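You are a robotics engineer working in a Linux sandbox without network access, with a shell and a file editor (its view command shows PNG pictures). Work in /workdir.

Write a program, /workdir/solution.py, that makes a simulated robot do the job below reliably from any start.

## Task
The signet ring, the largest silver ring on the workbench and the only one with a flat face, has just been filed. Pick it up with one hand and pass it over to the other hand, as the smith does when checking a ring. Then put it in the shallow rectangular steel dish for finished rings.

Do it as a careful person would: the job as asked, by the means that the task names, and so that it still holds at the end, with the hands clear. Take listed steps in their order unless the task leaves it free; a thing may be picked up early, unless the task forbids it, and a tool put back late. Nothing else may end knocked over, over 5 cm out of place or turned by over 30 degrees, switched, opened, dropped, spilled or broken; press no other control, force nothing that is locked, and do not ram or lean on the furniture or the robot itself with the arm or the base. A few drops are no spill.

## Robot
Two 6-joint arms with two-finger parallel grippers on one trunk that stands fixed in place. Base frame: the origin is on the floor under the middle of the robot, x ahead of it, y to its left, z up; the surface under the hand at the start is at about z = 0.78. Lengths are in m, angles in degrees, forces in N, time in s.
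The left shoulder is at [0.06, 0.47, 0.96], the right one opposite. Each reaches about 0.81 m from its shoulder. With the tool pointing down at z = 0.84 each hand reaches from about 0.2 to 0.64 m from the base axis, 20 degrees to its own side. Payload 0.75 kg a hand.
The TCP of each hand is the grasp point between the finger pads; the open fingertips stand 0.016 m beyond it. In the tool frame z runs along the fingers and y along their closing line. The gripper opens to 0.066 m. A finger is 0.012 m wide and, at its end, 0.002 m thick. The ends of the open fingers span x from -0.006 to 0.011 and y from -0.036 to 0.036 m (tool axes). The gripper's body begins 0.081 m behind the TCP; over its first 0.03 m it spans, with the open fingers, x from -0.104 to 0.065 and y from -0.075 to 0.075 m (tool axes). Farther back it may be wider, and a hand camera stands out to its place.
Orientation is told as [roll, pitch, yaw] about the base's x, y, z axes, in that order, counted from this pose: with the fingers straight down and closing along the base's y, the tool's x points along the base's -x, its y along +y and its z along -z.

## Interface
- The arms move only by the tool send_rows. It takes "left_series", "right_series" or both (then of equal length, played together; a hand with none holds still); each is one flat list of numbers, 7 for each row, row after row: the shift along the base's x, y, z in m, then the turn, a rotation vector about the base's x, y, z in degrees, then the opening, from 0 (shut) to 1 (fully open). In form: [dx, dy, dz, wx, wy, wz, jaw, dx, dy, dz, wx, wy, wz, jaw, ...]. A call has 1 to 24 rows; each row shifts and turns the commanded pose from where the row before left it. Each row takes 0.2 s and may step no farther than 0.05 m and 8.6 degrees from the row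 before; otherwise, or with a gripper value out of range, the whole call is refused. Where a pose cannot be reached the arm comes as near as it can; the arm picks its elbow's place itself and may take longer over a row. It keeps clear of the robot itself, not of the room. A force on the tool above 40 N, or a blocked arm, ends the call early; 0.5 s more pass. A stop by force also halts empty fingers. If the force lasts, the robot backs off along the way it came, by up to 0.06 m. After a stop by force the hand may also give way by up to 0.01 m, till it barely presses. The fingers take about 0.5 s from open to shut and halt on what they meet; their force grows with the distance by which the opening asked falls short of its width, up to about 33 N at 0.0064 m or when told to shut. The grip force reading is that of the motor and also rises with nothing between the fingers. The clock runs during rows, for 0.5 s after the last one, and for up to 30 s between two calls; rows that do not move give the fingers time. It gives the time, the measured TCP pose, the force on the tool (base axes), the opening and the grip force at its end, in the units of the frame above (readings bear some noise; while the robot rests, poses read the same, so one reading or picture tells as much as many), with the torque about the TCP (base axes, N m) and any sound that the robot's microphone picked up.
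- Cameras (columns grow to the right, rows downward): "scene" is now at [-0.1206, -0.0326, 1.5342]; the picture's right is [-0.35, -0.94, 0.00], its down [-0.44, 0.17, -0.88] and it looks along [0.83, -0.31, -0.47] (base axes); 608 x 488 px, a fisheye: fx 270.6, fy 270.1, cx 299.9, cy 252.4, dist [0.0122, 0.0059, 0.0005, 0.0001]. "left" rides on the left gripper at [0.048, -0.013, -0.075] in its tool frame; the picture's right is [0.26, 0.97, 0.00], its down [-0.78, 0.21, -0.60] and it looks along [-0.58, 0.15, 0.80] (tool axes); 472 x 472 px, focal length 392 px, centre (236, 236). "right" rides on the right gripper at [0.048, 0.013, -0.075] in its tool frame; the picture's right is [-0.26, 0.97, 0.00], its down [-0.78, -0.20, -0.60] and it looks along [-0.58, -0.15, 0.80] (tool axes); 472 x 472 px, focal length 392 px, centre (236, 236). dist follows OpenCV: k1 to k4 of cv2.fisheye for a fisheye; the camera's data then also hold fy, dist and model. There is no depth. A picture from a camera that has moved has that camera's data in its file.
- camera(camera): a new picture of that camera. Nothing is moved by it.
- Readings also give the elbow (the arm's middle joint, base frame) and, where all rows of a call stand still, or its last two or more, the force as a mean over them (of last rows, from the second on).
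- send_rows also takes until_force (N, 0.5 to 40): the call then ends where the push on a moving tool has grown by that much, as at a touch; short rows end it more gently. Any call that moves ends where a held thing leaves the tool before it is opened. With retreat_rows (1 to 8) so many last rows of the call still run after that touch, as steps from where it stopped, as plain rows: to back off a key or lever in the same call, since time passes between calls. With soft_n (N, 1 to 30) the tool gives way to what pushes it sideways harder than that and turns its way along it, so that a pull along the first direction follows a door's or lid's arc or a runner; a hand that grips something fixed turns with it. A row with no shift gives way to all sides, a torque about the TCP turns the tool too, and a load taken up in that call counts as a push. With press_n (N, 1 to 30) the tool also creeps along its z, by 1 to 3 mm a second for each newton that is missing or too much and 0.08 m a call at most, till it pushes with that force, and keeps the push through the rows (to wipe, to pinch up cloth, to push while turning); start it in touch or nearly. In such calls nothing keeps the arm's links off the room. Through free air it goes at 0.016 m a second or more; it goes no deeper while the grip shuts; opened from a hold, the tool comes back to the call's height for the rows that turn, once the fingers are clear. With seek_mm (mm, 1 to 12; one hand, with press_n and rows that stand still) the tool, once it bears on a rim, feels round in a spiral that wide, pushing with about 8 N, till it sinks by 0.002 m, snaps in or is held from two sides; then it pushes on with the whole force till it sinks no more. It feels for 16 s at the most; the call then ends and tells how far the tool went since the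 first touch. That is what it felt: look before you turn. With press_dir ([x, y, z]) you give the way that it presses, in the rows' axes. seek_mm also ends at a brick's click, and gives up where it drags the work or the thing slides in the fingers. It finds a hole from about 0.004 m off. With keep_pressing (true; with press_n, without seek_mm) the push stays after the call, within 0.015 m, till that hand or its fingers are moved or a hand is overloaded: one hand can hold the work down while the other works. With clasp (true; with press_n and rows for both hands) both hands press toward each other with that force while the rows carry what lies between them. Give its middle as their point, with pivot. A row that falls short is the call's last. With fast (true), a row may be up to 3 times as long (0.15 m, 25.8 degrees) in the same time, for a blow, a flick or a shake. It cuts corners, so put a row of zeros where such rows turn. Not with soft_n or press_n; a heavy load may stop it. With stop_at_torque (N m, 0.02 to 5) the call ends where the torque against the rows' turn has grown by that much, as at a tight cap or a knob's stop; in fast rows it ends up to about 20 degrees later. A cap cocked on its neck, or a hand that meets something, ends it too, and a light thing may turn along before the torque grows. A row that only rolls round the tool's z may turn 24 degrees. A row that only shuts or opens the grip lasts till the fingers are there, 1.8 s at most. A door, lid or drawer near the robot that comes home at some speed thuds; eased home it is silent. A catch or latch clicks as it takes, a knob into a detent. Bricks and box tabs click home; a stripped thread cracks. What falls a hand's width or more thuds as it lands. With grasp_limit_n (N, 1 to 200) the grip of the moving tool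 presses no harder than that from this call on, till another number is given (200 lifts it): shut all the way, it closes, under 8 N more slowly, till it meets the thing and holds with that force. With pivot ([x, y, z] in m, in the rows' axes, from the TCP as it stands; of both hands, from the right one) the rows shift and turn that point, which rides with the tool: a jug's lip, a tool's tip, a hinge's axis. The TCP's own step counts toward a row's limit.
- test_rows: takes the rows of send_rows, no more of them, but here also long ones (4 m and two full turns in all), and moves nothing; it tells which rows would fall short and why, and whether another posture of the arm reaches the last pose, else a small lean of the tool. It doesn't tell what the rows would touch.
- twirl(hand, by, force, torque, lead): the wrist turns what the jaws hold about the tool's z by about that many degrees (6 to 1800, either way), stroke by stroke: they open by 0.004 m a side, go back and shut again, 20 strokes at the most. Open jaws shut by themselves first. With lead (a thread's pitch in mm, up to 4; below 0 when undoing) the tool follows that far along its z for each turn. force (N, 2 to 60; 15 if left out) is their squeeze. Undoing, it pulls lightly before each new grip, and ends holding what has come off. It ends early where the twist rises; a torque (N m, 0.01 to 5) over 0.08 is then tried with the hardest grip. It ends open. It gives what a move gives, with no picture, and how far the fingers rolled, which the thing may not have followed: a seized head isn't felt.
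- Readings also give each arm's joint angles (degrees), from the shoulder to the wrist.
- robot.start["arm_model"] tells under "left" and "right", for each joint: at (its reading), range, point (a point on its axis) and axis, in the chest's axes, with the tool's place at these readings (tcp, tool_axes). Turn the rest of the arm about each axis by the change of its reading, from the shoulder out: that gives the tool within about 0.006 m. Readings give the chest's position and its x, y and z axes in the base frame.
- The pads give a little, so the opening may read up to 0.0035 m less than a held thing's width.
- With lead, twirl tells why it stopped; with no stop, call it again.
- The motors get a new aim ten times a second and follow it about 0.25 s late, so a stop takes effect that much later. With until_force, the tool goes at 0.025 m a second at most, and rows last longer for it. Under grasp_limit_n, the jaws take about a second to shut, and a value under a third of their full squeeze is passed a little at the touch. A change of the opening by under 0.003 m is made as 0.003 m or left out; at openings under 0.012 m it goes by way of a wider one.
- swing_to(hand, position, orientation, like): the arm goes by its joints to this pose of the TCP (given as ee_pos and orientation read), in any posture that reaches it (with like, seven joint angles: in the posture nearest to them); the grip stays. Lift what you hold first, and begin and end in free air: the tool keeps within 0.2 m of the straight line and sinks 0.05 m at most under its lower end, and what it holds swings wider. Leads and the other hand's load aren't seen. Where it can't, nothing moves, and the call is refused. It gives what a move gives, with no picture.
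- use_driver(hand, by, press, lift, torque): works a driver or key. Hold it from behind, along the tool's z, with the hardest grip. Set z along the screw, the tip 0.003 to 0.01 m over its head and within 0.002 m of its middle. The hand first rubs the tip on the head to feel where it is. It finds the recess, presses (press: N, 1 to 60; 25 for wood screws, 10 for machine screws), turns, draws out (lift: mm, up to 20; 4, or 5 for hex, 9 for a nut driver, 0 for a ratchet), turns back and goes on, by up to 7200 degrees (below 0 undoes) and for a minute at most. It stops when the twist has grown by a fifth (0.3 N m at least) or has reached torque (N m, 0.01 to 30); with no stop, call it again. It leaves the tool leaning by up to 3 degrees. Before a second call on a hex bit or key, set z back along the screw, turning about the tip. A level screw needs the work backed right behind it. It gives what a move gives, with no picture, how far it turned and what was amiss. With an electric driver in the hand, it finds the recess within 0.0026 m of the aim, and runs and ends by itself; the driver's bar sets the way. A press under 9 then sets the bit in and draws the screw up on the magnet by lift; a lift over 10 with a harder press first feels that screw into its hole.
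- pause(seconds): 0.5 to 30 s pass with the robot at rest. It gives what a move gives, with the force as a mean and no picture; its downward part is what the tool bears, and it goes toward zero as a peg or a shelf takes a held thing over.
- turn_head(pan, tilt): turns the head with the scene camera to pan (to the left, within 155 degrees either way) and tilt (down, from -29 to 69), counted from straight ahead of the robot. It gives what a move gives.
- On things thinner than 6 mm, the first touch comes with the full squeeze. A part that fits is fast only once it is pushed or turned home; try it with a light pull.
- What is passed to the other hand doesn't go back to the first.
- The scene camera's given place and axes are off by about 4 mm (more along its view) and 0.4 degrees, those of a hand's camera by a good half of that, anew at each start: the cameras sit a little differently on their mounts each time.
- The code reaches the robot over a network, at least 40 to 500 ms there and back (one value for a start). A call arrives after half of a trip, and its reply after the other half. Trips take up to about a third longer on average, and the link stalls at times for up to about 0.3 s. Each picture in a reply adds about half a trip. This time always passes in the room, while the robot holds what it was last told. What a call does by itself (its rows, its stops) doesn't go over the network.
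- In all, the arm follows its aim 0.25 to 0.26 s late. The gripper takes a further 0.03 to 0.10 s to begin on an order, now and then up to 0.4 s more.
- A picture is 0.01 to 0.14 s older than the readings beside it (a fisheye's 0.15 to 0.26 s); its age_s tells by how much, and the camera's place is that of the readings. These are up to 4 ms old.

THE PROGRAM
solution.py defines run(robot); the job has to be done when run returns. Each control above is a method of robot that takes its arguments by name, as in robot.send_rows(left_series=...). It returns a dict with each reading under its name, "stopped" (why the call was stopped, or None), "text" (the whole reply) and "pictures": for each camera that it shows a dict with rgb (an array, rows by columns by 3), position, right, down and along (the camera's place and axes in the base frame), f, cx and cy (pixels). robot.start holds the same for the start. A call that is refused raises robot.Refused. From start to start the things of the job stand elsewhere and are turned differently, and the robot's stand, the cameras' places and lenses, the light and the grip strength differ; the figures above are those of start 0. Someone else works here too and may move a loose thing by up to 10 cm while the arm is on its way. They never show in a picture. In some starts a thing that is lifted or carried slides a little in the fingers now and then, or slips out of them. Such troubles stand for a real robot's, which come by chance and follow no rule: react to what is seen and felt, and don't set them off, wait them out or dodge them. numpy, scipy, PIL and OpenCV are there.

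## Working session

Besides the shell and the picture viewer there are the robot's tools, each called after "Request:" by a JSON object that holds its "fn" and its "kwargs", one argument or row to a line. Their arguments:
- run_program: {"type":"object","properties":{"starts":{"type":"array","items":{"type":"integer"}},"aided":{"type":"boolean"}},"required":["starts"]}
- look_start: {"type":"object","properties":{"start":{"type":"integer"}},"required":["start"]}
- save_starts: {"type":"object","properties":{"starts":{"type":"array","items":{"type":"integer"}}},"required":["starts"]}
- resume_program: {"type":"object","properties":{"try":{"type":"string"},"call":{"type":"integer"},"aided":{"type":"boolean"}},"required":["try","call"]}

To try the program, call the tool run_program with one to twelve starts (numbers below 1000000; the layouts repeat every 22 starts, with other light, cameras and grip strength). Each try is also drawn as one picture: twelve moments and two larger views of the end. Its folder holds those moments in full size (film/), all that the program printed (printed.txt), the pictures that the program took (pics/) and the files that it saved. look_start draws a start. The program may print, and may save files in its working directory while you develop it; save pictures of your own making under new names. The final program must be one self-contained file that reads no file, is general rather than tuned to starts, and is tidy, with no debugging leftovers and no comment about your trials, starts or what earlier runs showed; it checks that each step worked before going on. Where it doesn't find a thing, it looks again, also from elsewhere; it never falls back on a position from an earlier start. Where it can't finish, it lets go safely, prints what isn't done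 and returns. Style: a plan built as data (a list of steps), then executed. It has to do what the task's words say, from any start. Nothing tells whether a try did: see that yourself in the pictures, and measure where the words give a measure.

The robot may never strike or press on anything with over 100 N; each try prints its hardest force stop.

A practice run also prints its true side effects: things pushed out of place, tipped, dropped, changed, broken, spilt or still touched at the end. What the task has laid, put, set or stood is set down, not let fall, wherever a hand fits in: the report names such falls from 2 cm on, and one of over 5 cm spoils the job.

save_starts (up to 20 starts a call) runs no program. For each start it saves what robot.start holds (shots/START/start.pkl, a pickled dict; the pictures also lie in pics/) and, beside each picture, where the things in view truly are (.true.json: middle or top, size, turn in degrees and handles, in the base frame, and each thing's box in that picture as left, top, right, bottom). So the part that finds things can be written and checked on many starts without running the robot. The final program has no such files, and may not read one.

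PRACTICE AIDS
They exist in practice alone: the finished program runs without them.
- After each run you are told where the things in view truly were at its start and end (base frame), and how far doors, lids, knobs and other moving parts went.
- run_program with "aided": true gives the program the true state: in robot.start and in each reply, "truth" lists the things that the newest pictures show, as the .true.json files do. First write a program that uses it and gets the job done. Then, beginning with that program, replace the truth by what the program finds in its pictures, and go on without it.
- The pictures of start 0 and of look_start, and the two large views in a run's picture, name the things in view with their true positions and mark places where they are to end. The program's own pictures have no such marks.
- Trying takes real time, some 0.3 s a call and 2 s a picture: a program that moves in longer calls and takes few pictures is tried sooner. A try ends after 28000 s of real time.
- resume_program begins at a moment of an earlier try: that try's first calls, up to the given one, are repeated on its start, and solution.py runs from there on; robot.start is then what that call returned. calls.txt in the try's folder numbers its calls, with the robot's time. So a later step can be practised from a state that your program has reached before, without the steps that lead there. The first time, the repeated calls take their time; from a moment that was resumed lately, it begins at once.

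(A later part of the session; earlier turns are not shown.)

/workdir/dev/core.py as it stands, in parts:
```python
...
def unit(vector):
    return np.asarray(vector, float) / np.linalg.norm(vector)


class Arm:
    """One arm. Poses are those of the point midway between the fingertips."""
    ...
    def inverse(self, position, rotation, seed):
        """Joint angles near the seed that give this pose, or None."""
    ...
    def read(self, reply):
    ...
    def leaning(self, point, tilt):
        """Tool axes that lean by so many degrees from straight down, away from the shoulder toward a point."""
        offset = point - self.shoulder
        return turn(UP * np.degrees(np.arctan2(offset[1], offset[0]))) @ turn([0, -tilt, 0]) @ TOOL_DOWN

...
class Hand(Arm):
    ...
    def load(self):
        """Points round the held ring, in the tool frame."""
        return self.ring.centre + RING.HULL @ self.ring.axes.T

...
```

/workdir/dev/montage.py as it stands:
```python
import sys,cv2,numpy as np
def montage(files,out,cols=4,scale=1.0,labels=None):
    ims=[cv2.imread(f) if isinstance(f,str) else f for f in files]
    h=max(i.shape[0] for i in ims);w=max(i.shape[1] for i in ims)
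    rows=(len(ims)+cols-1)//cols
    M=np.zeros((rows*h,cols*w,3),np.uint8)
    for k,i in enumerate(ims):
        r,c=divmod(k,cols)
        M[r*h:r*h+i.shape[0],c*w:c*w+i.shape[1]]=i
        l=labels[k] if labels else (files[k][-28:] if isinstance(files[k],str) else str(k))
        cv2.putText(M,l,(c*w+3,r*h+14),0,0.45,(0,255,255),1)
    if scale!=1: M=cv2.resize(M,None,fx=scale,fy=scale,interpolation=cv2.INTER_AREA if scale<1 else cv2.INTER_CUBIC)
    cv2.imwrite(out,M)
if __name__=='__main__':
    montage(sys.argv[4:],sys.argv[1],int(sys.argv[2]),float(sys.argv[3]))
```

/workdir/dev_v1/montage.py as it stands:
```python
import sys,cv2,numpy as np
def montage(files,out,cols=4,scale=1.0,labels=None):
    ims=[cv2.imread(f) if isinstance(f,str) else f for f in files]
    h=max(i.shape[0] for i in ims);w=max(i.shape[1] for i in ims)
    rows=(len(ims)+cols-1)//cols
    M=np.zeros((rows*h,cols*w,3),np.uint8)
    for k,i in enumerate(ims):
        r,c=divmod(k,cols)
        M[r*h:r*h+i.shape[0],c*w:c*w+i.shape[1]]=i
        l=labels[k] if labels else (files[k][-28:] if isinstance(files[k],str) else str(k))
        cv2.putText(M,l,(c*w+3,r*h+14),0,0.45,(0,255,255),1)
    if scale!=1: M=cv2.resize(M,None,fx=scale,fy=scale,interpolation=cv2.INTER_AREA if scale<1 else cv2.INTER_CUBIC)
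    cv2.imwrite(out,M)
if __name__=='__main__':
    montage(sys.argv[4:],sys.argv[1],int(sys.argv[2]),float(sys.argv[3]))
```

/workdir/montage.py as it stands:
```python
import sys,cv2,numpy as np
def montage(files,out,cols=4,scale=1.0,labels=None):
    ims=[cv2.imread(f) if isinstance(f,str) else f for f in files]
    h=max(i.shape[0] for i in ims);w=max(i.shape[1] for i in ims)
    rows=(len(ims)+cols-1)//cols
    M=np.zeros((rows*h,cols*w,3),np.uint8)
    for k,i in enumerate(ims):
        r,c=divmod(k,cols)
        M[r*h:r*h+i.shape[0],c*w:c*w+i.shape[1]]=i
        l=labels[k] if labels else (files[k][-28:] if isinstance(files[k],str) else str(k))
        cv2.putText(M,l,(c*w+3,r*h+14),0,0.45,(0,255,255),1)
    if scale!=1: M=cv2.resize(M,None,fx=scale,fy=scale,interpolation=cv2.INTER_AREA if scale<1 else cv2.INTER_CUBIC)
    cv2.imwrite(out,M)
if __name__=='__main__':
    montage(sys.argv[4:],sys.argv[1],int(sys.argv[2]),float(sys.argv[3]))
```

```bash
cd /workdir && cat dev/vis.py dev/shapes.py dev/bench.py; ls runs/020_start11 runs/020_start11/film
```

```text
# ---------------------------------------------------------------- pictures

class View:
    """A picture with its camera's geometry and a map of its edges."""

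    def __init__(self, picture):
        self.colours = np.log(picture["rgb"].astype(np.float32) + 25)
        self.axes = np.array([picture["right"], picture["down"], picture["along"]], float)
        self.position = np.array(picture["position"], float)
        self.focal = np.array([picture["f"], picture.get("fy", picture["f"])])
        self.middle = np.array([picture["cx"], picture["cy"]]) - 0.5
        self.fisheye = picture["dist"] if picture.get("model") == "fisheye" else None
        self.size = np.array(self.colours.shape[1::-1])
        self.hidden = np.zeros(self.colours.shape[:2], np.uint8)
        self.directions, self.blurred = edge_map(self.colours), {}
        self.sheen = np.tanh((self.colours - cv2.GaussianBlur(self.colours, (0, 0), 3)).mean(2, keepdims=True) / 0.4)

    def project(self, points):
        local = (points - self.position) @ self.axes.T
        across, depth = local[..., :2], local[..., 2:]
        if self.fisheye is None:
            return self.middle + self.focal * across / np.maximum(depth, 1e-3)
        radius = np.maximum(np.linalg.norm(across, axis=-1, keepdims=True), 1e-9)
        angle = np.arctan2(radius, depth)
        bent = angle + sum(k * angle ** (2 * n + 3) for n, k in enumerate(self.fisheye))
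        return self.middle + self.focal * across * bent / radius

    def ray(self, pixel):
        """The line of sight through a pixel of a hand camera."""
        return unit(np.r_[(pixel - self.middle) / self.focal, 1.0] @ self.axes)

    def frames(self, pixels, margin=1):
        return np.all((pixels >= margin) & (pixels <= self.size - 1 - margin), axis=-1)

    def shows(self, pixels):
        column, row = np.clip(np.rint(pixels), 0, self.size - 1).astype(int).T
        return self.frames(pixels) & (self.hidden[row, column] == 0)

    def hide(self, corners):
        """Leave out what lies behind a convex body."""
        outline = cv2.convexHull(np.clip(self.project(corners), -9999, 9999).astype(np.int32))
        cv2.fillConvexPoly(self.hidden, outline, 1)
        cv2.polylines(self.hidden, [outline], True, 1, 7)

    def edges(self, blur):
        """The edge map widened by a blur, less broad textures such as wood grain."""
        if blur not in self.blurred:
            visible = self.directions * (self.hidden == 0)[:, :, None]
            fine, broad = (cv2.GaussianBlur(visible, (0, 0), sigma) for sigma in (blur, blur + 5))
            self.blurred[blur] = (fine - broad) * max(1.0, blur / 1.5) ** 0.5
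        return self.blurred[blur]

    def trace(self, edges):
        """Pixels of points on edges, and their directions less the mean, so that mere stripes match nothing."""
        pixels = self.project(edges[:, :3])
        du, dv = (self.project(edges[:, :3] + 1e-4 * edges[:, 3:]) - pixels).T
        directions = harmonics(2 * np.arctan2(-du, dv))
        return pixels, directions - directions.mean(0)

    def agreement(self, edges, blur):
        """How well the picture shows these edges: 0 by chance, toward 1 for a clear match."""
        pixels, directions = self.trace(edges)
        seen = self.shows(pixels)
        found = np.sum(sample(self.edges(blur), pixels[seen]) * directions[seen])
        return found / np.sqrt(len(pixels) * max(seen.sum(), len(pixels) / 3))

    def surface(self, points):
        """How much of one colour the picture is at these points, and how much brighter than beside them."""
        pixels = self.project(points)
        pixels = pixels[self.shows(pixels)]
        if len(pixels) < len(points) / 4:
            return 0.0, 0.0
        colours = sample(self.colours, pixels)
        uneven = np.tanh(np.abs(colours - np.median(colours, axis=0)).mean(1) / 0.12).mean()
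        return 1 - uneven, sample(self.sheen, pixels).mean()

    def best_shift(self, edges, blur, radius):
        """The shift of these edges in the picture, by up to so many pixels, that fits best, after its score."""
        pixels, directions = self.trace(edges)
        near = self.frames(pixels, -radius)
        if not near.any():
            return 0.0, np.zeros(2)
        corner = np.floor(pixels[near].min(0)).astype(int)
        column, row = (np.rint(pixels[near]).astype(int) - corner).T
        template = np.zeros((row.max() + 1, column.max() + 1, 4), np.float32)
        np.add.at(template, (row, column), directions[near] / len(pixels))
        size = tuple(int(n + 2 * radius) for n in template.shape[1::-1])
        cut = np.float32([[1, 0, radius - corner[0]], [0, 1, radius - corner[1]]])
        window = cv2.warpAffine(self.edges(blur), cut, size, flags=cv2.INTER_NEAREST)
        _, score, _, place = cv2.minMaxLoc(cv2.matchTemplate(window, template, cv2.TM_CCORR))
        return score, np.array(place) - radius


def harmonics(doubled):
    """Directions, given as doubled angles, as vectors whose products peak where two lines are parallel."""
    return np.stack([np.cos(doubled), np.sin(doubled), np.cos(2 * doubled), np.sin(2 * doubled)], axis=-1)


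def gradients(image, blur):
    """Doubled angle of the colour gradient, its squared size, and the same with what has no clear direction."""
    gu, gv = cv2.Sobel(image, -1, 1, 0), cv2.Sobel(image, -1, 0, 1)
    uu, vv, uv = (cv2.GaussianBlur(product.sum(2), (0, 0), blur) for product in (gu * gu, gv * gv, gu * gv))
    return np.arctan2(2 * uv, uu - vv), np.hypot(2 * uv, uu - vv), uu + vv


def edge_map(colours):
    """The direction of the edge at each pixel.

    One pair of channels grows with contrast and counts thin bright lines, such as polished rims, twice;
    the other tells directions finely, however faint the edge.
    """
    image = cv2.GaussianBlur(colours, (0, 0), 0.8)
    lines = cv2.morphologyEx(image, cv2.MORPH_TOPHAT, cv2.getStructuringElement(cv2.MORPH_ELLIPSE, (9, 9)))
    layers = [gradients(layer, 0.1) for layer in (image, lines)]
    grain = np.median(layers[0][1]) + 1e-6
    strong = sum(harmonics(angle)[..., :2] * np.log1p(size / 4 / grain)[..., None] ** 0.7 for angle, size, _ in layers)
    angle, size, total = gradients(image, 1.0)
    clear = harmonics(angle)[..., 2:] * (size / (total + 2 * grain))[..., None]
    return np.dstack([0.3 * strong, 0.5 * clear]).astype(np.float32)


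def sample(image, pixels):
    corner = np.floor(pixels).astype(int)
    (u, v), (du, dv) = corner.T, (pixels - corner).T[:, :, None]
    return ((1 - dv) * ((1 - du) * image[v, u] + du * image[v, u + 1])
            + dv * ((1 - du) * image[v + 1, u] + du * image[v + 1, u + 1]))


def climb(score, start, steps):
    """Pattern search for the nearest maximum of a score."""
    best, value = start, score(start)
    for scale in (1, 0.5, 0.25):
        for _ in range(12):
            before = value
            for step in scale * np.diag(steps)[steps > 0]:
                for trial in (best + step, best - step):
                    trial_value = score(trial)
                    if trial_value > value:
                        best, value = trial, trial_value
                        break
            if value == before:
                break
    return best, value


Sighting = namedtuple("Sighting", "score centre axes")
NOTHING = Sighting(0.0, np.zeros(3), np.eye(3))


class Shape:
    """A known body, found in pictures by its edges."""

    TURNS = (0, 0, 0)                    # first steps of a fit about its own axes, in degrees
    BLUR = 1.8                           # pixels by which the coarse search may miss an edge

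    def edges(self, eye):
        """Rows of point and tangent, in the body's own frame, of the edges that are seen from the eye."""
        raise NotImplementedError

    def likeness(self, view, centre, axes):
        """A factor for what tells the body besides its edges."""
        return 1.0

    def drawn(self, view, centre, axes):
        edges = self.edges((view.position - centre) @ axes)
        return np.hstack([centre + edges[:, :3] @ axes.T, edges[:, 3:] @ axes.T])

    def refine(self, view, centre, axes):
        distance = np.linalg.norm(centre - view.position)
        along = (centre - view.position) / distance
        across = unit(np.cross(along, view.axes[0]))
        frame = np.array([across, np.cross(along, across), along])
        pixel = distance / view.focal[0]
        steps = np.r_[1.5 * pixel, 1.5 * pixel, 0.02 * distance, self.TURNS]

        def pose(change):
            return centre + change[:3] @ frame, axes @ turn(change[3:])

        def score(change, blur):
            return view.agreement(self.drawn(view, *pose(change)), blur)

        change, _ = climb(lambda x: score(x, 1.5), np.zeros(6), steps)
        change, value = climb(lambda x: score(x, 0.7) * self.likeness(view, *pose(x)), change, 0.4 * steps)
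        return Sighting(value, *pose(change))

    def locate(self, view, guess, attitudes, slack, depths, tries=8):
        """The best fit within slack of a guess, in about one of the attitudes.

        Depths are the factors by which its distance may differ from that of the guess;
        so many tries, unlike in depth or attitude, are fitted closely.
        """
        pixel, distance = view.project(guess), np.linalg.norm(guess - view.position)
        radius = int(slack * view.focal[0] / max(distance, 0.06)) + 2
        if not view.frames(pixel, -radius):
            return NOTHING
        hits = {}
        for row, depth in enumerate(depths):
            at = view.position + depth * (guess - view.position)
            for column, axes in enumerate(attitudes):
                score, shift = view.best_shift(self.drawn(view, at, axes), self.BLUR, radius)
                centre = view.position + view.ray(pixel + shift) * depth * distance
                hits[row, column] = Sighting(score, centre, axes)
        chosen = []
        for cell in sorted(hits, key=lambda cell: -hits[cell].score):
            if all(np.abs(np.subtract(cell, other)).sum() > 1 for other in chosen):
                chosen.append(cell)
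        fits = [self.refine(view, hits[cell].centre, hits[cell].axes) for cell in chosen[:tries]]
        return max(fits + [NOTHING], key=lambda fit: fit.score)


# ---------------------------------------------------------------- shapes, as rows of point and tangent

def line(start, end, count):
    start, end = np.array(start, float), np.array(end, float)
    parts = (np.arange(count)[:, None] + 0.5) / count
    return np.hstack([start + parts * (end - start), np.tile(unit(end - start), (count, 1))])


def arc(middle, radius, first, last, count):
    angles = np.linspace(first, last, count)
    cos, sin, zero = np.cos(angles), np.sin(angles), np.zeros(count)
    return np.column_stack([middle[0] + radius * cos, middle[1] + radius * sin, zero, -sin, cos, zero])


def raised(edges, height):
    return edges + [0, 0, height, 0, 0, 0]


def signet_outline(radius, face, half_width):
    """A circle that runs out into a flat face across its x axis."""
    upper, lower = [face, half_width, 0], [face, -half_width, 0]
    start = np.arctan2(half_width, face) + np.arccos(radius / np.hypot(face, half_width))
    band = arc([0, 0], radius, start, 2 * np.pi - start, 36)
    return np.vstack([band, line(band[-1, :3], lower, 9), line(lower, upper, 15), line(upper, band[0, :3], 9)])


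def rounded_rectangle(length, width, radius):
    x, y = length / 2 - radius, width / 2 - radius
    corners = [arc(middle, radius, n * np.pi / 2, (n + 1) * np.pi / 2, 7)
               for n, middle in enumerate([(x, y), (-x, y), (-x, -y), (x, -y)])]
    sides = [line(corners[n - 1][-1, :3], corners[n][0, :3], 22 if n % 2 else 14) for n in range(4)]
    return np.vstack(corners + sides)


class Ring(Shape):
    """The signet ring, its bore along z and its face toward x."""

    TURNS = (2, 2, 5)
    BORE, WIDTH = 0.0099, 0.011
    OUTSIDE, INSIDE = signet_outline(0.0112, 0.0122, 0.0083), signet_outline(BORE, 0.0104, 0.0073)
    HULL = np.vstack([raised(OUTSIDE, -WIDTH / 2), raised(OUTSIDE, WIDTH / 2)])[:, :3]
    UPRIGHT = line([0, 0, -WIDTH / 2], [0, 0, WIDTH / 2], 8)
    CORNERS = np.sum(OUTSIDE[:, 3:] * np.roll(OUTSIDE[:, 3:], 1, axis=0), axis=1) < 0.8

    def edges(self, eye):
        near = np.copysign(self.WIDTH / 2, eye[2])
        facing = np.sum((eye - self.OUTSIDE[:, :3]) * np.cross(self.OUTSIDE[:, 3:], UP), axis=1) > 0
        sight = self.INSIDE[:, :2] + (eye[:2] - self.INSIDE[:, :2]) * 2 * near / (eye[2] + near)
        through = ~facing & (np.hypot(*sight.T) < self.BORE)
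        uprights = self.OUTSIDE[(facing != np.roll(facing, 1)) | (facing & self.CORNERS), :3]
        return np.vstack([raised(self.INSIDE, near), raised(self.OUTSIDE, near),
                          raised(self.OUTSIDE[facing], -near), raised(self.INSIDE[through], -near),
                          *(self.UPRIGHT + np.r_[point, 0, 0, 0] for point in uprights)])

    def likeness(self, view, centre, axes):
        """The flat end of the band mirrors one colour, while its walls are streaked."""
        near = np.copysign(self.WIDTH / 2, (view.position - centre) @ axes[:, 2])
        even, bright = view.surface(centre + raised((self.INSIDE + self.OUTSIDE) / 2, near)[:, :3] @ axes.T)
        return 0.5 + 0.7 * even + 0.5 * bright


class Dish(Shape):
    """The rim of the dish, about its middle."""

    TURNS, BLUR = (1, 1, 1.5), 2.8
    SIZE, HEIGHT, DEPTH = np.array([0.11, 0.08]), 0.018, 0.014
    RIM = np.vstack([rounded_rectangle(*SIZE, 0.016), rounded_rectangle(*(SIZE - 0.004), 0.014)])

    def edges(self, eye):
        return self.RIM


class Fingers(Shape):
    """A hand's fingers as its own camera sees them, about the point between their tips."""

    def __init__(self, opening):
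        self.opening, lines = opening, []
        for side in (-1, 1):
            tip, root = self.section(side, 0.0), self.section(side, 0.04)
            lines += [line(tip[0], tip[1], 10), line(tip[0], root[0], 20), line(tip[2], root[2], 20)]
        self.lines = np.vstack(lines)

    def section(self, side, back):
        """Corners of a finger so far behind its tip: two on the pad, then two on the outside."""
        half, pad = 0.00495 + 0.3475 * back, self.opening / 2 + 0.092 * back
        outer = self.opening / 2 + 0.0015 + 0.43 * back
        return np.array([[-half, side * pad, -back], [half, side * pad, -back],
                         [0.00495 + 0.2 * back, side * outer, -back], [-half, side * outer, -back]])

    def edges(self, eye):
        return self.lines


RING, DISH = Ring(), Dish()


# ---------------------------------------------------------------- the bench from above

class BenchMap:
    """The scene picture redrawn as a plan of the bench, to tell where the hands' cameras should look."""

    CELL = 0.0025

    def __init__(self, view, height):
        xs, ys = np.arange(0.25, 0.88, self.CELL), np.arange(-0.45, 0.45, self.CELL)
        self.points = np.dstack([*np.meshgrid(xs, ys, indexing="ij"), np.full((len(xs), len(ys)), height)])
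        pixels = view.project(self.points).astype(np.float32)
        self.image = cv2.remap(np.log(np.exp(view.colours) - 15), pixels, None, cv2.INTER_CUBIC)

    def peaks(self, score, apart):
        """Cells of the score's peaks in front of the robot, best first."""
        x, y = self.points[..., 0], self.points[..., 1]
        highest = score == cv2.dilate(score, np.ones((2 * int(apart / self.CELL) + 1,) * 2))
        cells = np.argwhere(highest & (x > 0.32) & (x < 0.8) & (np.abs(y) < 0.37))
        return sorted(map(tuple, cells), key=lambda cell: -score[cell])

    def ring_spots(self):
        """Ring-sized dark spots on plain ground."""
        smooth = cv2.GaussianBlur(self.image.mean(2), (0, 0), 0.007 / self.CELL)
        aa, bb, ab = (cv2.Sobel(smooth, -1, *order) for order in ((2, 0), (0, 2), (1, 1)))
        hollow = (aa + bb) / 2 - np.hypot((aa - bb) / 2, ab)
        around = np.abs(np.hypot(*np.mgrid[-14:15, -14:15]) - 11) <= 2
        fine = cv2.GaussianBlur(self.image, (0, 0), 1.5)
        mean, square = (cv2.filter2D(layer, -1, around / around.sum()) for layer in (fine, fine ** 2))
        clutter = np.sqrt(np.maximum(square - mean ** 2, 0).mean(2))
        return [self.points[cell] for cell in self.peaks(hollow / (clutter + 0.02), 0.015)]

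    def dish_spots(self):
        """Dish-sized rectangles with colourless glints along all four sides."""
        white = self.image.min(2) - 0.5 * np.ptp(self.image - np.median(self.image, axis=(0, 1)), axis=2)
        glints = np.tanh(cv2.morphologyEx(white, cv2.MORPH_TOPHAT, np.ones((7, 7))) / 0.4)
        offsets, half = np.dstack(np.mgrid[-36:37, -36:37]) * self.CELL, DISH.SIZE / 2
        scores = []
        for yaw in range(0, 180, 10):
            local = offsets @ turn(UP * yaw)[:2, :2]
            beyond = (np.abs(local) - half).max(2)
            rim = (beyond > -0.008) & (beyond < 0.002)
            masks = [rim & (sign * local[..., n] > half[n] - 0.008) for n in (0, 1) for sign in (-1, 1)]
            masks.append((beyond > 0.008) & (beyond < 0.02))
            *sides, surround = (cv2.filter2D(glints, -1, mask / mask.sum()) for mask in masks)
            scores.append(np.min(sides, axis=0) + np.mean(sides, axis=0) - 2 * surround)
        return [self.points[cell] for cell in self.peaks(np.max(scores, axis=0), 0.05)]
runs/020_start11:
calls.txt
film
film.png
fits.pkl
log.pkl
o.txt
pics
printed.txt
solution.py

runs/020_start11/film:
00_0s.png
01_19s.png
02_42s.png
03_65s.png
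04_96s.png
05_118s.png
06_144s.png
07_171s.png
08_211s.png
09_239s.png
10_288s.png
11_322s.png
```

```bash
cd /workdir && cat dev/showfit.py && python dev/showfit.py viz/a.png 3 300 020_start11:89,91,94,98,106,120 && cat runs/020_start11/printed.txt | tail -20; sed -n 70,76p runs/020_start11/calls.txt | cut -c1-200
```

```text
# showfit.py out cols crop(0=full) run:idx[,idx..] ...
exec(open('dev/core.py').read())
import pickle,sys
from montage import montage
ims=[];lab=[];crop=int(sys.argv[3])
for a in sys.argv[4:]:
    d,idx=a.split(':');log=pickle.load(open(f'runs/{d}/log.pkl','rb'));fits=pickle.load(open(f'runs/{d}/fits.pkl','rb'))
    for i in map(int,idx.split(',')):
        n,k,r=log[i];p=r['pictures'][k['camera']];v=View(p);F=[f for f in fits if f[0]==i]
        im=np.ascontiguousarray(p['rgb'][:,:,::-1]);q=np.zeros((0,2));kk=1;sc=0
        if F:
            f=F[-1];v.position=f[4];sc,c,A=f[6];q=v.project(globals()[f[3].upper()].drawn(v,c,A)[::2,:3])
            if crop:
                u=v.project(c);im=cv2.getRectSubPix(im,(crop,crop),(float(u[0]),float(u[1])));q=q-u+(crop-1)/2;kk=400/crop
        im=np.clip(im*(100/max(np.median(im),60)),0,255).astype(np.uint8);im=cv2.resize(im,None,fx=kk,fy=kk,interpolation=cv2.INTER_CUBIC)
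        for p in np.clip((q+0.5)*kk-0.5,-999,9999): cv2.circle(im,tuple(np.rint(p).astype(int)),1,(0,0,255),-1)
        ims.append(im);lab.append(f'{d} #{i} {sc:.2f}')
montage(ims,sys.argv[1],int(sys.argv[2]),1,lab)
Could not pick up the ring; going back to 'pick up the ring'.
Could not carry it to the dish; going back to 'have it in the second hand'.
Could not have it in the second hand; going back to 'have it in the second hand'.
Could not have it in the second hand; going back to 'have it in the second hand'.
Could not have it in the second hand; going back to 'have it in the second hand'.
Could not have it in the second hand; going back to 'have it in the second hand'.
Could not have it in the second hand; going back to 'have it in the second hand'.
Not done: have it in the second hand, carry it to the dish, set it in the dish, see it lie in the dish, withdraw
70 130.3 s send_rows
71 135.8 s send_rows
72 137.6 s send_rows
73 139.5 s send_rows
74 142.2 s send_rows
75 143.3 s turn_head
76 144.3 s pause
```

View /workdir/viz/a.png

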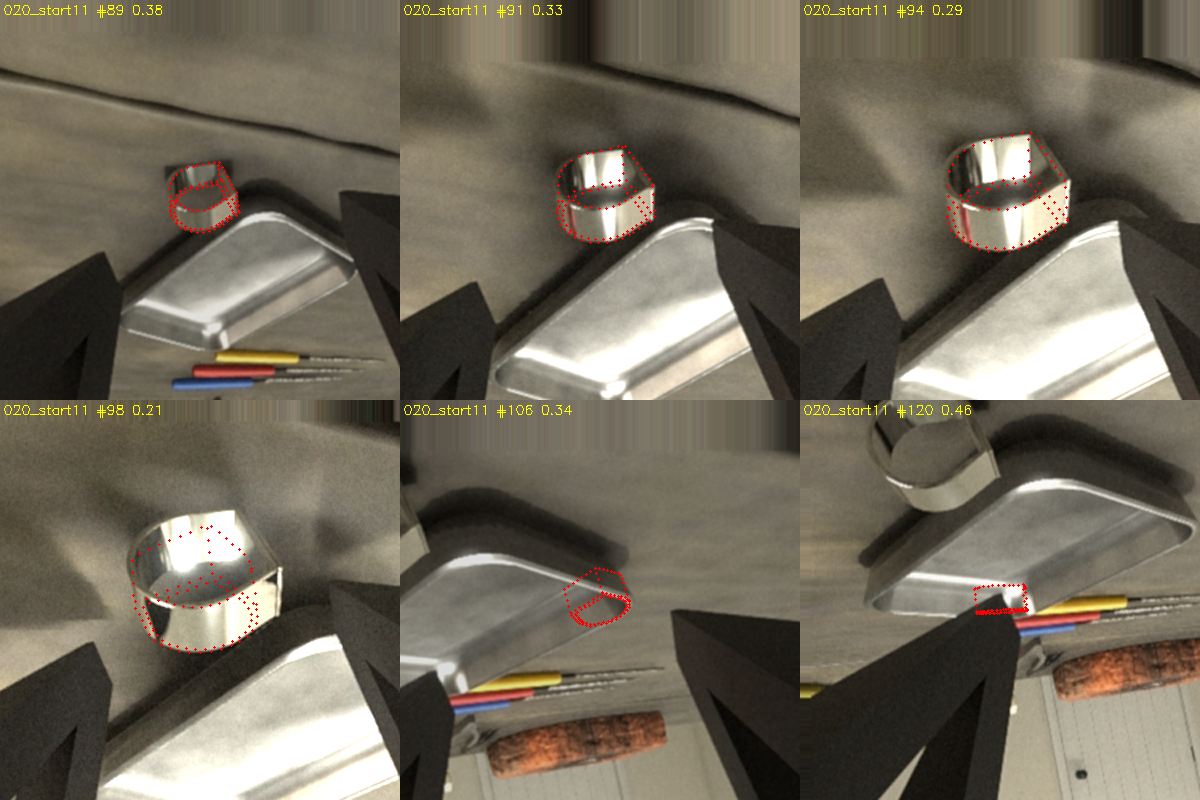

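```bash
cd /workdir && sed -n 18,75p runs/020_start16/o.txt | cut -c1-170; echo; sed -n 10,50p runs/020_start18/o.txt | cut -c1-170
```

```text
 19 == pick up the ring
 20    move l to [607.5 155.2 899.2] err [ 0.2 -1.5 -2.3] tilt 45  w 43.9
 21    move l to [400. 400. 930.] err [-0.3 -5.  10.9] tilt 25  w 43.9
 25    move l to [612.3 232.7 845.6] err [ -3.3   5.7 -14. ] tilt 45  w 43.9
 26    move l to [612.3 232.7 845.6] err [-0.1 -0.3 -2.5] tilt 45  w 43.9
 27    seek_ring 0.66 at [690.1 188.3 792.3] moved [-9.9 -6.7  6.8] axis [ 1.   2.3 57.2] true [0.696, 0.188, 0.786] tilt 1
 28    move l to [662.2 200.8 830.2] err [-1.7 -5.8  0.9] tilt 40  w 43.9
 29    move l to [662.2 200.8 830.2] err [-1.2  0.5 -1.5] tilt 40  w 43.9
 30    follow_ring 0.70 at [691.4 186.6 790.1] moved [ 1.4 -1.7 -2.1] axis [ 0.8  2.4 57.2] true [0.696, 0.188, 0.786] tilt 1
 31    move l to [684.7 189.6 808.3] err [ 0.1 -1.2  0.8] tilt 40  w 43.9
 32    follow_ring 0.65 at [692.8 185.1 788.5] moved [ 1.3 -1.5 -1.6] axis [-0.3  2.6 57.2] true [0.696, 0.188, 0.786] tilt 1
 33    move l to [700.7 181.6 787.5] err [-1.9 -2.  -0. ] tilt 40  w 43.9
 34    move l to [700.7 181.6 787.5] err [ 1.3  2.1 -0.5] tilt 40  w 43.9
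 35    move l to [700.7 181.6 787.5] err [ 0.8 -0.2  0.5] tilt 40  w 43.9
 36    follow_ring 0.68 at [693.  184.1 788. ] moved [ 0.3 -1.  -0.5] axis [-0.4  2.5 57.2] true [0.696, 0.188, 0.786] tilt 1
 37    grip l 0.029 -> 29.0
 38    grip l 0.019 -> 24.1
 38    in l hand [12.1  0.1 -3. ] axis [-36.1   2.3 -44.4]
 39    grip l 0.000 -> 24.1
 40    move l to [703.1 179.3 843.7] err [-1.4  0.2 -4.4] tilt 40  w 24.1
 41    grip l 0.000 -> 24.1
 42    follow_own_ring 0.45 at [694.2 184.7 835.7] moved [2.6 0.8 0.2] axis [ 0.2  0.8 57.3] true [0.696, 0.188, 0.834] tilt 1
 42    in l hand [10.4  1.8 -1.9] axis [-36.2   0.9 -44.4]
 42 == hold the ring out
 43    !! stopped in row 4 (left hand): the held thing left the tool; the commanded pose is now the measured one | t: 80.7 left_ee_pos: [0.6653, 0.1613, 0.8654] left_orie
 43    move l to [470.   0. 920.] err [200.6 155.6 -69.1] tilt 90 FAIL w 0.0
 43 == FAILED hold the ring out
 43 == pick up the ring
 44    grip l 0.000 -> 0.0
 45    grip l 0.044 -> 43.6
 46    move l to [400. 400. 930.] err [ 1.  -2.2  4.7] tilt 25  w 43.6
 50    move l to [609.3 246.4 853.7] err [-1.9  3.4 -8.1] tilt 40  w 43.6
 51    move l to [609.3 246.4 853.7] err [ 1.1 -0.8 -1.6] tilt 40  w 43.6
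 52    seek_ring 0.81 at [707.3 210.2 788.8] moved [14.8 -2.3  3.3] axis [-0.1  0.4 57.3] true [0.707, 0.212, 0.786] tilt 179
 53    move l to [676.8 222.4 823.2] err [0.4 1.9 1.4] tilt 45  w 43.6
 54    follow_ring 0.76 at [702.6 207.8 789.2] moved [-4.7 -2.4  0.4] axis [ 1.   1.4 57.3] true [0.707, 0.212, 0.786] tilt 179
 55    move l to [672.1 220.  823.6] err [-0.2  0.  -4.2] tilt 45  w 43.6
 56    move l to [672.1 220.  823.6] err [ 0.1 -0.2 -1.2] tilt 45  w 43.6
 57    follow_ring 0.75 at [701.8 208.  789.5] moved [-0.9  0.2  0.3] axis [ 0.   2.2 57.3] true [0.707, 0.212, 0.786] tilt 179
 58    move l to [694.6 210.9 806. ] err [-0.3 -1.1  4.4] tilt 45  w 43.6
 59    move l to [694.6 210.9 806. ] err [0.5 0.2 0.6] tilt 45  w 43.6
 60    follow_ring 0.70 at [702.7 207.1 788.6] moved [ 0.5 -0.7 -0.8] axis [-0.6  2.2 57.3] true [0.707, 0.212, 0.786] tilt 179
 61    move l to [711.5 203.6 787.6] err [-0.4 -0.3 -0. ] tilt 45  w 43.6
 62    follow_ring 0.65 at [703.9 206.8 787.5] moved [ 1.2 -0.4 -1.1] axis [-0.6  2.5 57.2] true [0.707, 0.212, 0.786] tilt 179
 63    grip l 0.029 -> 28.7
 64    grip l 0.019 -> 22.1
 64    in l hand [ 6.1  0.8 -5.9] axis [-39.6   1.7 -41.4]
 65    grip l 0.000 -> 21.8
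 66    move l to [711.5 203.1 837.7] err [-1.   0.8 -8.6] tilt 45  w 21.8
 67    grip l 0.000 -> 21.8
 68    follow_own_ring 0.65 at [700.8 207.4 830.8] moved [-1.6  0.8  0.2] axis [ 1.2 -1.1 57.3] true [0.704, 0.212, 0.829] tilt 178
 68    in l hand [ 7.3  0.1 -7.3] axis [-41.   -0.7 -40.1]
 68 == hold the ring out
 69    move l to [470.   0. 920.] err [ 6.6  2.3 11.2] tilt 90  w 21.8
 70    move l to [470.   0. 920.] err [-2.5 -0.9 -1.5] tilt 90  w 21.8
 71    grip l 0.000 -> 21.8
 72    follow_own_ring 0.76 at [457.9   3.5 918.1] moved [ 0.2 -0.   0.2] axis [21.7 53.   0.4] true [0.466, 0.006, 0.92] tilt 92
 72    in l hand [ 7.1 -0.  -7.2] axis [-40.2  -0.4 -40.8]

 10 == pick up the ring
 11    move r to [ 400. -400.  930.] err [ 3.1 -1.2  8.3] tilt 25  w 43.9
 15    move l to [577.8 161.  853.7] err [ -0.2   9.4 -10.1] tilt 40  w 43.9
 16    move l to [577.8 161.  853.7] err [ 0.7  0.5 -2.8] tilt 40  w 43.9
 17    seek_ring 0.57 at [652.1 119.  786.8] moved [-2.9  4.   1.3] axis [ 2.2  1.9 57.2] true [0.654, 0.113, 0.786] tilt 1
 18    move l to [625.8 134.6 824.7] err [-2.9 -3.  -0.8] tilt 40  w 43.9
 19    move l to [625.8 134.6 824.7] err [-0.1 -2.   1. ] tilt 40  w 43.9
 20    follow_ring 0.06 at [661.6 101.7 765.5] moved [  9.6 -17.3 -21.3] axis [ 7.7 -1.6 56.8] true [0.651, 0.019, 0.786] tilt 1 NONE
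 20 == FAILED pick up the ring
 20 == pick up the ring
 21    move l to [593.  151.7 902.3] err [-0.4 -1.2  1.6] tilt 40  w 43.9
 22    move l to [400. 400. 930.] err [ 4.4 -3.5 10.8] tilt 25  w 43.9
 26    move l to [570.   83.1 837.1] err [ -1.5  10.4 -16.4] tilt 50  w 43.9
 27    move l to [570.   83.1 837.1] err [ 0.4 -4.2 -1.9] tilt 50  w 43.9
 28    seek_ring 0.47 at [651.1  26.1 785. ] moved [ 1.1  3.6 -0.5] axis [ 4.7  1.4 57.1] true [0.651, 0.019, 0.786] tilt 1
 29    move l to [623.1  47.1 815.5] err [-6.5 -6.   7.2] tilt 50  w 43.9
 30    move l to [623.1  47.1 815.5] err [ 0.7  1.4 -2. ] tilt 50  w 43.9
 31    follow_ring 0.44 at [652.2  23.7 785.2] moved [ 1.1 -2.4  0.2] axis [ 2.3  1.6 57.2] true [0.651, 0.019, 0.786] tilt 1
 32    move l to [645.2  29.  800.3] err [-1.  -1.5 -1.4] tilt 50  w 43.9
 33    move l to [645.2  29.  800.3] err [-0.2 -1.3 -0.5] tilt 50  w 43.9
 34    follow_ring 0.41 at [650.1  24.1 785.6] moved [-2.1  0.4  0.4] axis [ 2.2  1.7 57.2] true [0.651, 0.019, 0.786] tilt 1
 34    move l to [658.4  17.9 784.6] err [-12.8   9.8  15.1] tilt 50 FAIL w 43.9
 34 == FAILED pick up the ring
 34 == pick up the ring
 35    move l to [608.9  55.5 868.2] err [ 0.7  0.8 -4.4] tilt 50  w 43.9
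 36    move l to [400. 400. 930.] err [ 1.4 -8.  13.4] tilt 25  w 43.9
 40    move l to [570.   83.1 837.1] err [  3.4  13.9 -17.1] tilt 50  w 43.9
 41    move l to [570.   83.1 837.1] err [-1.2 -1.8  2.3] tilt 50  w 43.9
 42    seek_ring 0.46 at [651.3  25.2 785. ] moved [ 1.3  2.7 -0.5] axis [ 3.   2.3 57.2] true [0.651, 0.019, 0.786] tilt 1
 43    move l to [623.3  46.3 815.5] err [-5.8 -7.6  0.5] tilt 50  w 43.9
 44    move l to [623.3  46.3 815.5] err [ 0.6  1.  -0.4] tilt 50  w 43.9
 45    follow_ring 0.48 at [651.3  24.2 785.5] moved [-0.  -1.   0.5] axis [ 2.6  1.5 57.2] true [0.651, 0.019, 0.786] tilt 1
 46    move l to [644.2  29.5 800.5] err [-1.1  0.1  0.9] tilt 50  w 43.9
 47    follow_ring 0.41 at [650.2  23.9 785.6] moved [-1.1 -0.4  0.2] axis [ 1.8  1.8 57.2] true [0.651, 0.019, 0.786] tilt 1
 47    move l to [658.5  17.6 784.6] err [-15.   11.8  17.1] tilt 50 FAIL w 43.9
 47 == FAILED pick up the ring
 47 == pick up the ring
 48    move l to [606.7  56.9 870.4] err [ 1.5 -1.8 -3.3] tilt 50  w 43.9
 49    move l to [400. 400. 930.] err [-1.5 -5.5 14.5] tilt 25  w 43.9
 53    move l to [570.   83.1 837.1] err [  1.5   7.3 -21.5] tilt 50  w 43.9
 54    move l to [570.   83.1 837.1] err [-0.8 -3.9  2.8] tilt 50  w 43.9
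```

```bash
cd /workdir && grep -l "left the tool" runs/*/o.txt; grep -c "" runs/01[3-9]*/o.txt runs/02*/o.txt | wc -l; cat dev/logger.py
```

```text
runs/020_start11/o.txt
runs/020_start16/o.txt
26

# ---- development wrapper ----
import pickle as _pickle, sys as _sys
class _Log:
    def __init__(s,robot):
        s._r=robot; s.start=robot.start; s.Refused=robot.Refused; s.log=[('start',{},robot.start)]; s.tag=''; s.fits=[]; s.txt=[]; s.known={}
    def __getattr__(s,name):
        f=getattr(s._r,name)
        def g(**k):
            rep=f(**k); s.log.append((name+':'+s.tag,k,rep))
            for t in rep.get('truth',[]): s.known[t['name']]=t
            if rep.get('stopped') or 'out of reach' in rep.get('text','') or 'short' in rep.get('text',''): s.say('   !! '+str(rep.get('stopped'))+' | '+rep['text'][:300].replace('\n',' '))
            if 'sound' in rep.get('text','') : s.say('   ~~ '+rep['text'][rep['text'].index('sound'):][:100].replace('\n',' '))
            return rep
        return g
    def say(s,t): s.txt.append(f'{len(s.log)-1:3d} {t}')
_run=run
def run(robot):
    np.set_printoptions(precision=1,suppress=True,linewidth=200)
    r=_Log(robot); G=globals(); undo=[]; best=[None]
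    def patch(o,n,f):
        old=o[n] if isinstance(o,dict) else getattr(o,n); undo.append((o,n,old))
        o.__setitem__(n,f(old)) if isinstance(o,dict) else setattr(o,n,f(old))
    def loc(old):
        def g(self,*a,**k):
            f=old(self,*a,**k)
            if best[0] is None or f.score>best[0][0].score: best[0]=(f,type(self).__name__)
            return f
        return g
    patch(Shape,'locate',loc); depth=[0]
    def finder(name):
        def mk(old):
            def g(view,prior,*a):
                if not depth[0]: best[0]=None
                depth[0]+=1; o=old(view,prior,*a); depth[0]-=1
                if depth[0]==0:
                    f,sh=best[0]; f=o or f; p=prior.centre if isinstance(prior,Sighting) else prior
                    r.fits.append((len(r.log)-1,r.tag,name,sh,view.position.copy(),np.packbits(view.hidden>0),tuple(f),tuple(prior),o is not None))
                    t=r.known.get({'Ring':'polished signet ring','Dish':'steel dish'}[sh])
                    r.say(f'   {name} {f.score:.2f} at {f.centre*1e3} moved {(f.centre-p)*1e3} axis {f.axes[:,2]*57.3}'+(f" true {t['centre']} tilt {t['tilt']}" if t else '')+('' if o else ' NONE'))
                return o
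            return g
        patch(G,name,mk)
    for n in [n for n in G if n.startswith(('follow_','seek_'))]: finder(n)
    def wrap(cls,name,fmt):
        def mk(f):
            def g(self,*a,**k):
                o=f(self,*a,**k); r.say(fmt(self,a,o)); return o
            return g
        patch(cls,name,mk)
    wrap(Arm,'move',lambda s,a,o:f'   move {s.side[0]} to {np.array(a[0])*1e3} err {(s.position-a[0])*1e3} tilt {np.degrees(np.arccos(-a[1][2,2])):.0f} {"" if o else "FAIL"} w {s.width*1e3:.1f}')
    wrap(Arm,'grip',lambda s,a,o:f'   grip {s.side[0]} {a[0]:.3f} -> {s.width*1e3:.1f}')
    wrap(Hand,'note',lambda s,a,o:f'   in {s.side[0]} hand {s.ring.centre*1e3} axis {s.ring.axes[:,2]*57.3}')
    wrap(Hand,'calibrate',lambda s,a,o:f'   lens {o} {s.lens_error*1e3}')
    def tagged(st):
        def g(job):
            r.tag=st.name; r.say('== '+st.name); o=st.action(job)
            if not o: r.say('== FAILED '+st.name)
            return o
        return st._replace(action=g)
    keep=PLAN[:]; PLAN[:]=[tagged(s) for s in PLAN]
    try: _run(r)
    finally:
        PLAN[:]=keep
        for o,n,old in undo[::-1]: o.__setitem__(n,old) if isinstance(o,dict) else setattr(o,n,old)
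        _pickle.dump(r.log,open('log.pkl','wb')); _pickle.dump(r.fits,open('fits.pkl','wb')); open('o.txt','w').write('\n'.join(r.txt)+'\n')
```

```bash
cd /workdir && cat > dev/r1.py <<'EOF'
exec(open('dev/core.py').read())
import pickle
np.set_printoptions(precision=1,suppress=True,linewidth=200)
log=pickle.load(open('runs/020_start18/log.pkl','rb'))
class R: start=log[0][2]
a=Arm(R,'left'); print(a.limits.T, a.shoulder, a.points)
d=unit([0.6,-0.45,0])
for tilt in (25,35,45,50,53,55,60):
    j=a.joints.copy(); out=[]
    for r in np.arange(0.5,0.85,0.002):
        p=np.r_[(a.shoulder+d*r)[:2],0.7845]
        k=a.inverse(p,a.leaning(p,tilt),j)
        if k is None: break
        j=k; out.append((r,k))
    print(tilt,[ (round(r,3),k[1:4]) for r,k in out[-31::6]])
EOF
python dev/r1.py; python - <<'EOF'
import json,glob
import numpy as np
for s in range(22):
    f=glob.glob(f'/workdir/shots/{s}/pics/*scene*.true.json') or glob.glob(f'/workdir/shots/{s}/*scene*.true.json')
    t=json.load(open(f[0]))
    t=t if isinstance(t,list) else t.get('things',t)
    o={x['name']:x for x in t}
    r=np.array(o['polished signet ring']['centre']);d=np.array(o['steel dish']['centre'])
    L=np.array([.06,.47]);Rr=np.array([.06,-.47])
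    print(s,r,d,'rL %.3f rR %.3f dR %.3f dL %.3f'%(np.linalg.norm(r[:2]-L),np.linalg.norm(r[:2]-Rr),np.linalg.norm(d[:2]-Rr),np.linalg.norm(d[:2]-L)))
print(list(o))
EOF
```

```text
[[-175. -104.    2. -175. -105. -175.]
 [ 175.   70.  178.  175.  126.  175.]] [0.1 0.5 1. ] [[0.1 0.5 0.9]
 [0.1 0.5 1. ]
 [0.1 0.5 1.3]
 [0.3 0.7 1.2]
 [0.3 0.7 1.2]
 [0.3 0.7 1.1]]
25 [(np.float64(0.632), array([50.9, 63. , -0. ])), (np.float64(0.644), array([53.6, 57.6, -0. ])), (np.float64(0.656), array([56.7, 51.4, -0. ])), (np.float64(0.668), array([60.3, 44.2, -0. ])), (np.float64(0.68), array([65. , 34.9,  0. ])), (np.float64(0.692), array([73.7, 17.2,  0. ]))]
35 [(np.float64(0.666), array([52.9, 62.7, -0. ])), (np.float64(0.678), array([55.6, 57.2, -0. ])), (np.float64(0.69), array([58.7, 51. , -0. ])), (np.float64(0.702), array([62.4, 43.7, -0. ])), (np.float64(0.714), array([67.1, 34.2,  0. ])), (np.float64(0.726), array([77.2, 13.7,  0. ]))]
45 [(np.float64(0.694), array([ 55.2,  63.1, 180. ])), (np.float64(0.706), array([ 57.9,  57.7, 180. ])), (np.float64(0.718), array([ 60.9,  51.5, 180. ])), (np.float64(0.73), array([ 64.4,  44.3, 180. ])), (np.float64(0.742), array([ 68.9,  35. , 180. ])), (np.float64(0.754), array([ 77.4,  17.8, 180. ]))]
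50 [(np.float64(0.706), array([ 56.6,  63.2, 180. ])), (np.float64(0.718), array([ 59.2,  57.8, 180. ])), (np.float64(0.73), array([ 62.2,  51.7, 180. ])), (np.float64(0.742), array([ 65.6,  44.5, 180. ])), (np.float64(0.754), array([ 70.1,  35.3, 180. ])), (np.float64(0.766), array([ 78.1,  19. , 180. ]))]
53 [(np.float64(0.714), array([ 57.8,  62.6, 180. ])), (np.float64(0.726), array([ 60.4,  57.1, 180. ])), (np.float64(0.738), array([ 63.4,  50.9, 180. ])), (np.float64(0.75), array([ 66.9,  43.6, 180. ])), (np.float64(0.762), array([ 71.6,  34.1, 180. ])), (np.float64(0.774), array([ 82.3,  12.3, 180. ]))]
55 [(np.float64(0.718), array([ 58.4,  62.7, 180. ])), (np.float64(0.73), array([ 61. ,  57.2, 180. ])), (np.float64(0.742), array([ 64.,  51., 180.])), (np.float64(0.754), array([ 67.5,  43.6, 180. ])), (np.float64(0.766), array([ 72.1,  34.2, 180. ])), (np.float64(0.778), array([ 82.2,  13.6, 180. ]))]
60 [(np.float64(0.726), array([ 59.9,  63. , 180.1])), (np.float64(0.738), array([ 62.5,  57.6, 180.4])), (np.float64(0.75), array([ 65.3,  51.4, 179.9])), (np.float64(0.762), array([ 68.8,  44.2, 180. ])), (np.float64(0.774), array([ 73.2,  35. , 180. ])), (np.float64(0.786), array([ 81.4,  18.1, 180. ]))]
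0 [0.434 0.013 0.786] [ 0.629 -0.062  0.789] rL 0.591 rR 0.611 dR 0.700 dL 0.779
1 [0.641 0.146 0.786] [ 0.592 -0.061  0.789] rL 0.665 rR 0.847 dR 0.671 dL 0.752
2 [ 0.487 -0.036  0.786] [ 0.607 -0.231  0.789] rL 0.662 rR 0.609 dR 0.597 dL 0.889Traceback (most recent call last):
  File "<stdin>", line 8, in <module>
KeyError: 'polished signet ring'
```

```bash
cd /workdir && cat > dev/moves.py <<'EOF'
import pickle,glob,sys,numpy as np
L=np.array([.06,.47]);Rr=np.array([.06,-.47])
for d in sorted(sum([glob.glob(a) for a in sys.argv[1:]],[]),key=lambda d:(int(d.split('start')[1])%22,d)):
    try: log=pickle.load(open(d+'/log.pkl','rb'))
    except Exception as e: continue
    seq={'polished signet ring':[],'steel dish':[]}
    for i,(n,k,r) in enumerate(log):
        for t in r.get('truth',[]):
            if t['name'] in seq:
                c=np.array(t['centre']);s=seq[t['name']]
                if c[2]<0.795 and (not s or np.linalg.norm(c-s[-1][1])>0.02): s.append((i,c))
    f=lambda s,S:' -> '.join(f'#{i} ({c[0]:.3f},{c[1]:.3f}) r{np.linalg.norm(c[:2]-S):.3f}' for i,c in s)
    ring=seq['polished signet ring'];dish=seq['steel dish']
    if dish and len(ring)>1 and np.linalg.norm(ring[-1][1]-dish[-1][1])<0.04: ring=ring[:-1]
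    print(d[5:],'ring',f(ring,L),'| dish',f(dish,Rr))
EOF
python dev/moves.py 'runs/01[3-9]*' 'runs/02*'
```

```text
013_start0 ring #0 (0.434,0.013) r0.591 -> #15 (0.450,0.070) r0.559 | dish #0 (0.629,-0.062) r0.700
013_start2 ring #0 (0.487,-0.036) r0.662 | dish #0 (0.607,-0.231) r0.597
013_start3 ring #14 (0.448,-0.066) r0.662 | dish #0 (0.594,-0.172) r0.612
013_start4 ring #9 (0.679,0.127) r0.708 | dish #0 (0.636,-0.081) r0.695
013_start5 ring #0 (0.637,0.132) r0.669 | dish #0 (0.597,-0.061) r0.675
013_start7 ring #0 (0.488,0.121) r0.552 -> #14 (0.457,0.077) r0.559 | dish #0 (0.585,-0.030) r0.685
013_start8 ring #0 (0.552,0.100) r0.616 | dish #0 (0.607,-0.175) r0.621
020_start8 ring #0 (0.552,0.100) r0.616 | dish #0 (0.607,-0.175) r0.621
013_start9 ring #0 (0.529,0.100) r0.597 -> #16 (0.452,0.137) r0.514 | dish #0 (0.587,-0.205) r0.590
014_start10 ring #14 (0.454,-0.071) r0.669 -> #15 (0.413,-0.101) r0.671 | dish #0 (0.606,-0.109) r0.655
014_start11 ring #14 (0.470,-0.010) r0.631 -> #17 (0.414,-0.020) r0.604 | dish #0 (0.664,-0.094) r0.711
020_start11 ring #18 (0.470,-0.010) r0.631 -> #21 (0.391,-0.045) r0.612 -> #73 (0.605,-0.130) r0.811 | dish #0 (0.664,-0.094) r0.711
014_start12 ring #0 (0.521,0.066) r0.613 | dish #0 (0.611,-0.202) r0.613
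014_start13 ring #0 (0.661,0.117) r0.697 -> #15 (0.641,0.169) r0.654 -> #16 (0.626,0.208) r0.624 | dish #0 (0.596,-0.012) r0.705
014_start14 ring #0 (0.577,0.125) r0.622 | dish #0 (0.599,-0.070) r0.671
014_start15 ring #0 (0.544,0.012) r0.666 -> #23 (0.589,-0.035) r0.731 | dish #0 (0.596,-0.137) r0.631
020_start15 ring #0 (0.544,0.012) r0.666 | dish #0 (0.596,-0.137) r0.631
014_start16 ring #14 (0.679,0.117) r0.713 | dish #0 (0.613,-0.117) r0.656
020_start16 ring #16 (0.679,0.117) r0.713 -> #17 (0.696,0.188) r0.696 -> #43 (0.707,0.212) r0.697 | dish #0 (0.613,-0.117) r0.656
014_start17 ring #0 (0.666,0.154) r0.683 -> #15 (0.607,0.156) r0.631 | dish #0 (0.590,-0.028) r0.690
014_start18 ring #14 (0.654,0.113) r0.693 -> #46 (0.763,0.077) r0.805 | dish #0 (0.596,-0.083) r0.661
020_start18 ring #17 (0.654,0.113) r0.693 -> #18 (0.652,0.050) r0.726 -> #19 (0.651,0.019) r0.743 | dish #0 (0.596,-0.083) r0.661
014_start19 ring #0 (0.548,-0.001) r0.678 -> #15 (0.494,0.014) r0.630 -> #16 (0.457,0.024) r0.597 | dish #0 (0.625,-0.088) r0.682
014_start20 ring #0 (0.511,-0.010) r0.659 | dish #0 (0.647,-0.109) r0.689
014_start21 ring #0 (0.523,0.044) r0.629 | dish #0 (0.670,-0.091) r0.718
020_start21 ring #0 (0.523,0.044) r0.629 -> #21 (0.596,0.020) r0.700 | dish #0 (0.670,-0.091) r0.718
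```

```bash
cd /workdir && python - <<'EOF'
import json,glob,collections
import numpy as np
A=collections.defaultdict(list)
for s in range(22):
    o={}
    for f in glob.glob(f'/workdir/shots/{s}/**/*.true.json',recursive=True):
        t=json.load(open(f)); t=t if isinstance(t,list) else t.get('things',t)
        for x in t: o[x['name']]=x
    for n,x in o.items(): A[n].append((x.get('centre') or x.get('top'),x.get('size')))
for n,v in A.items():
    c=np.array([a for a,b in v]); print(f'{n:32s} n={len(v):2d} x {c[:,0].min():.2f}..{c[:,0].max():.2f} y {c[:,1].min():.2f}..{c[:,1].max():.2f} z {c[:,2].mean():.3f} size {v[0][1]}')
EOF
ls shots/0 shots/0/pics; python montage.py viz/a.png 2 1 shots/0/pics/*scene.png shots/11/pics/*scene.png 2>&1 | tail -1
```

```text
polished signet ring             n=16 x 0.43..0.67 y -0.04..0.17 z 0.786 size [0.023, 0.023, 0.011]
steel dish                       n=22 x 0.58..0.67 y -0.24..-0.01 z 0.789 size [0.11, 0.08, 0.018]
polishing mop                    n= 3 x 0.73..0.73 y -0.53..-0.33 z 0.888 size None
pink plastic bowl                n= 4 x 0.74..0.74 y -0.23..-0.04 z 0.800 size [0.096, 0.094, 0.041]
borax cake                       n= 4 x 0.74..0.74 y -0.23..-0.04 z 0.794 size [0.042, 0.042, 0.014]
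fine emery stick                 n= 1 x 0.80..0.80 y -0.45..-0.45 z 0.783 size [0.221, 0.017, 0.007]
bench polisher                   n= 1 x 0.73..0.73 y -0.67..-0.67 z 0.859 size [0.156, 0.125, 0.158]
ultrasonic bath plug             n= 4 x 0.63..0.68 y 0.64..0.84 z 0.885 size [0.036, 0.04, 0.043]
square needle file               n= 1 x 0.76..0.76 y 0.20..0.20 z 0.783 size [0.144, 0.008, 0.008]
round needle file                n= 1 x 0.78..0.78 y 0.20..0.20 z 0.783 size [0.144, 0.008, 0.008]
white rinse bowl                 n= 4 x 0.62..0.62 y 0.41..0.56 z 0.805 size [0.1, 0.098, 0.051]
ultrasonic bath cord             n= 3 x 0.66..0.66 y 0.57..0.72 z 0.796 size None
shots/0:
pics
start.pkl

shots/0/pics:
000_left.json
000_left.png
000_left.true.json
000_right.json
000_right.png
000_right.true.json
000_scene.json
000_scene.png
000_scene.true.json
```

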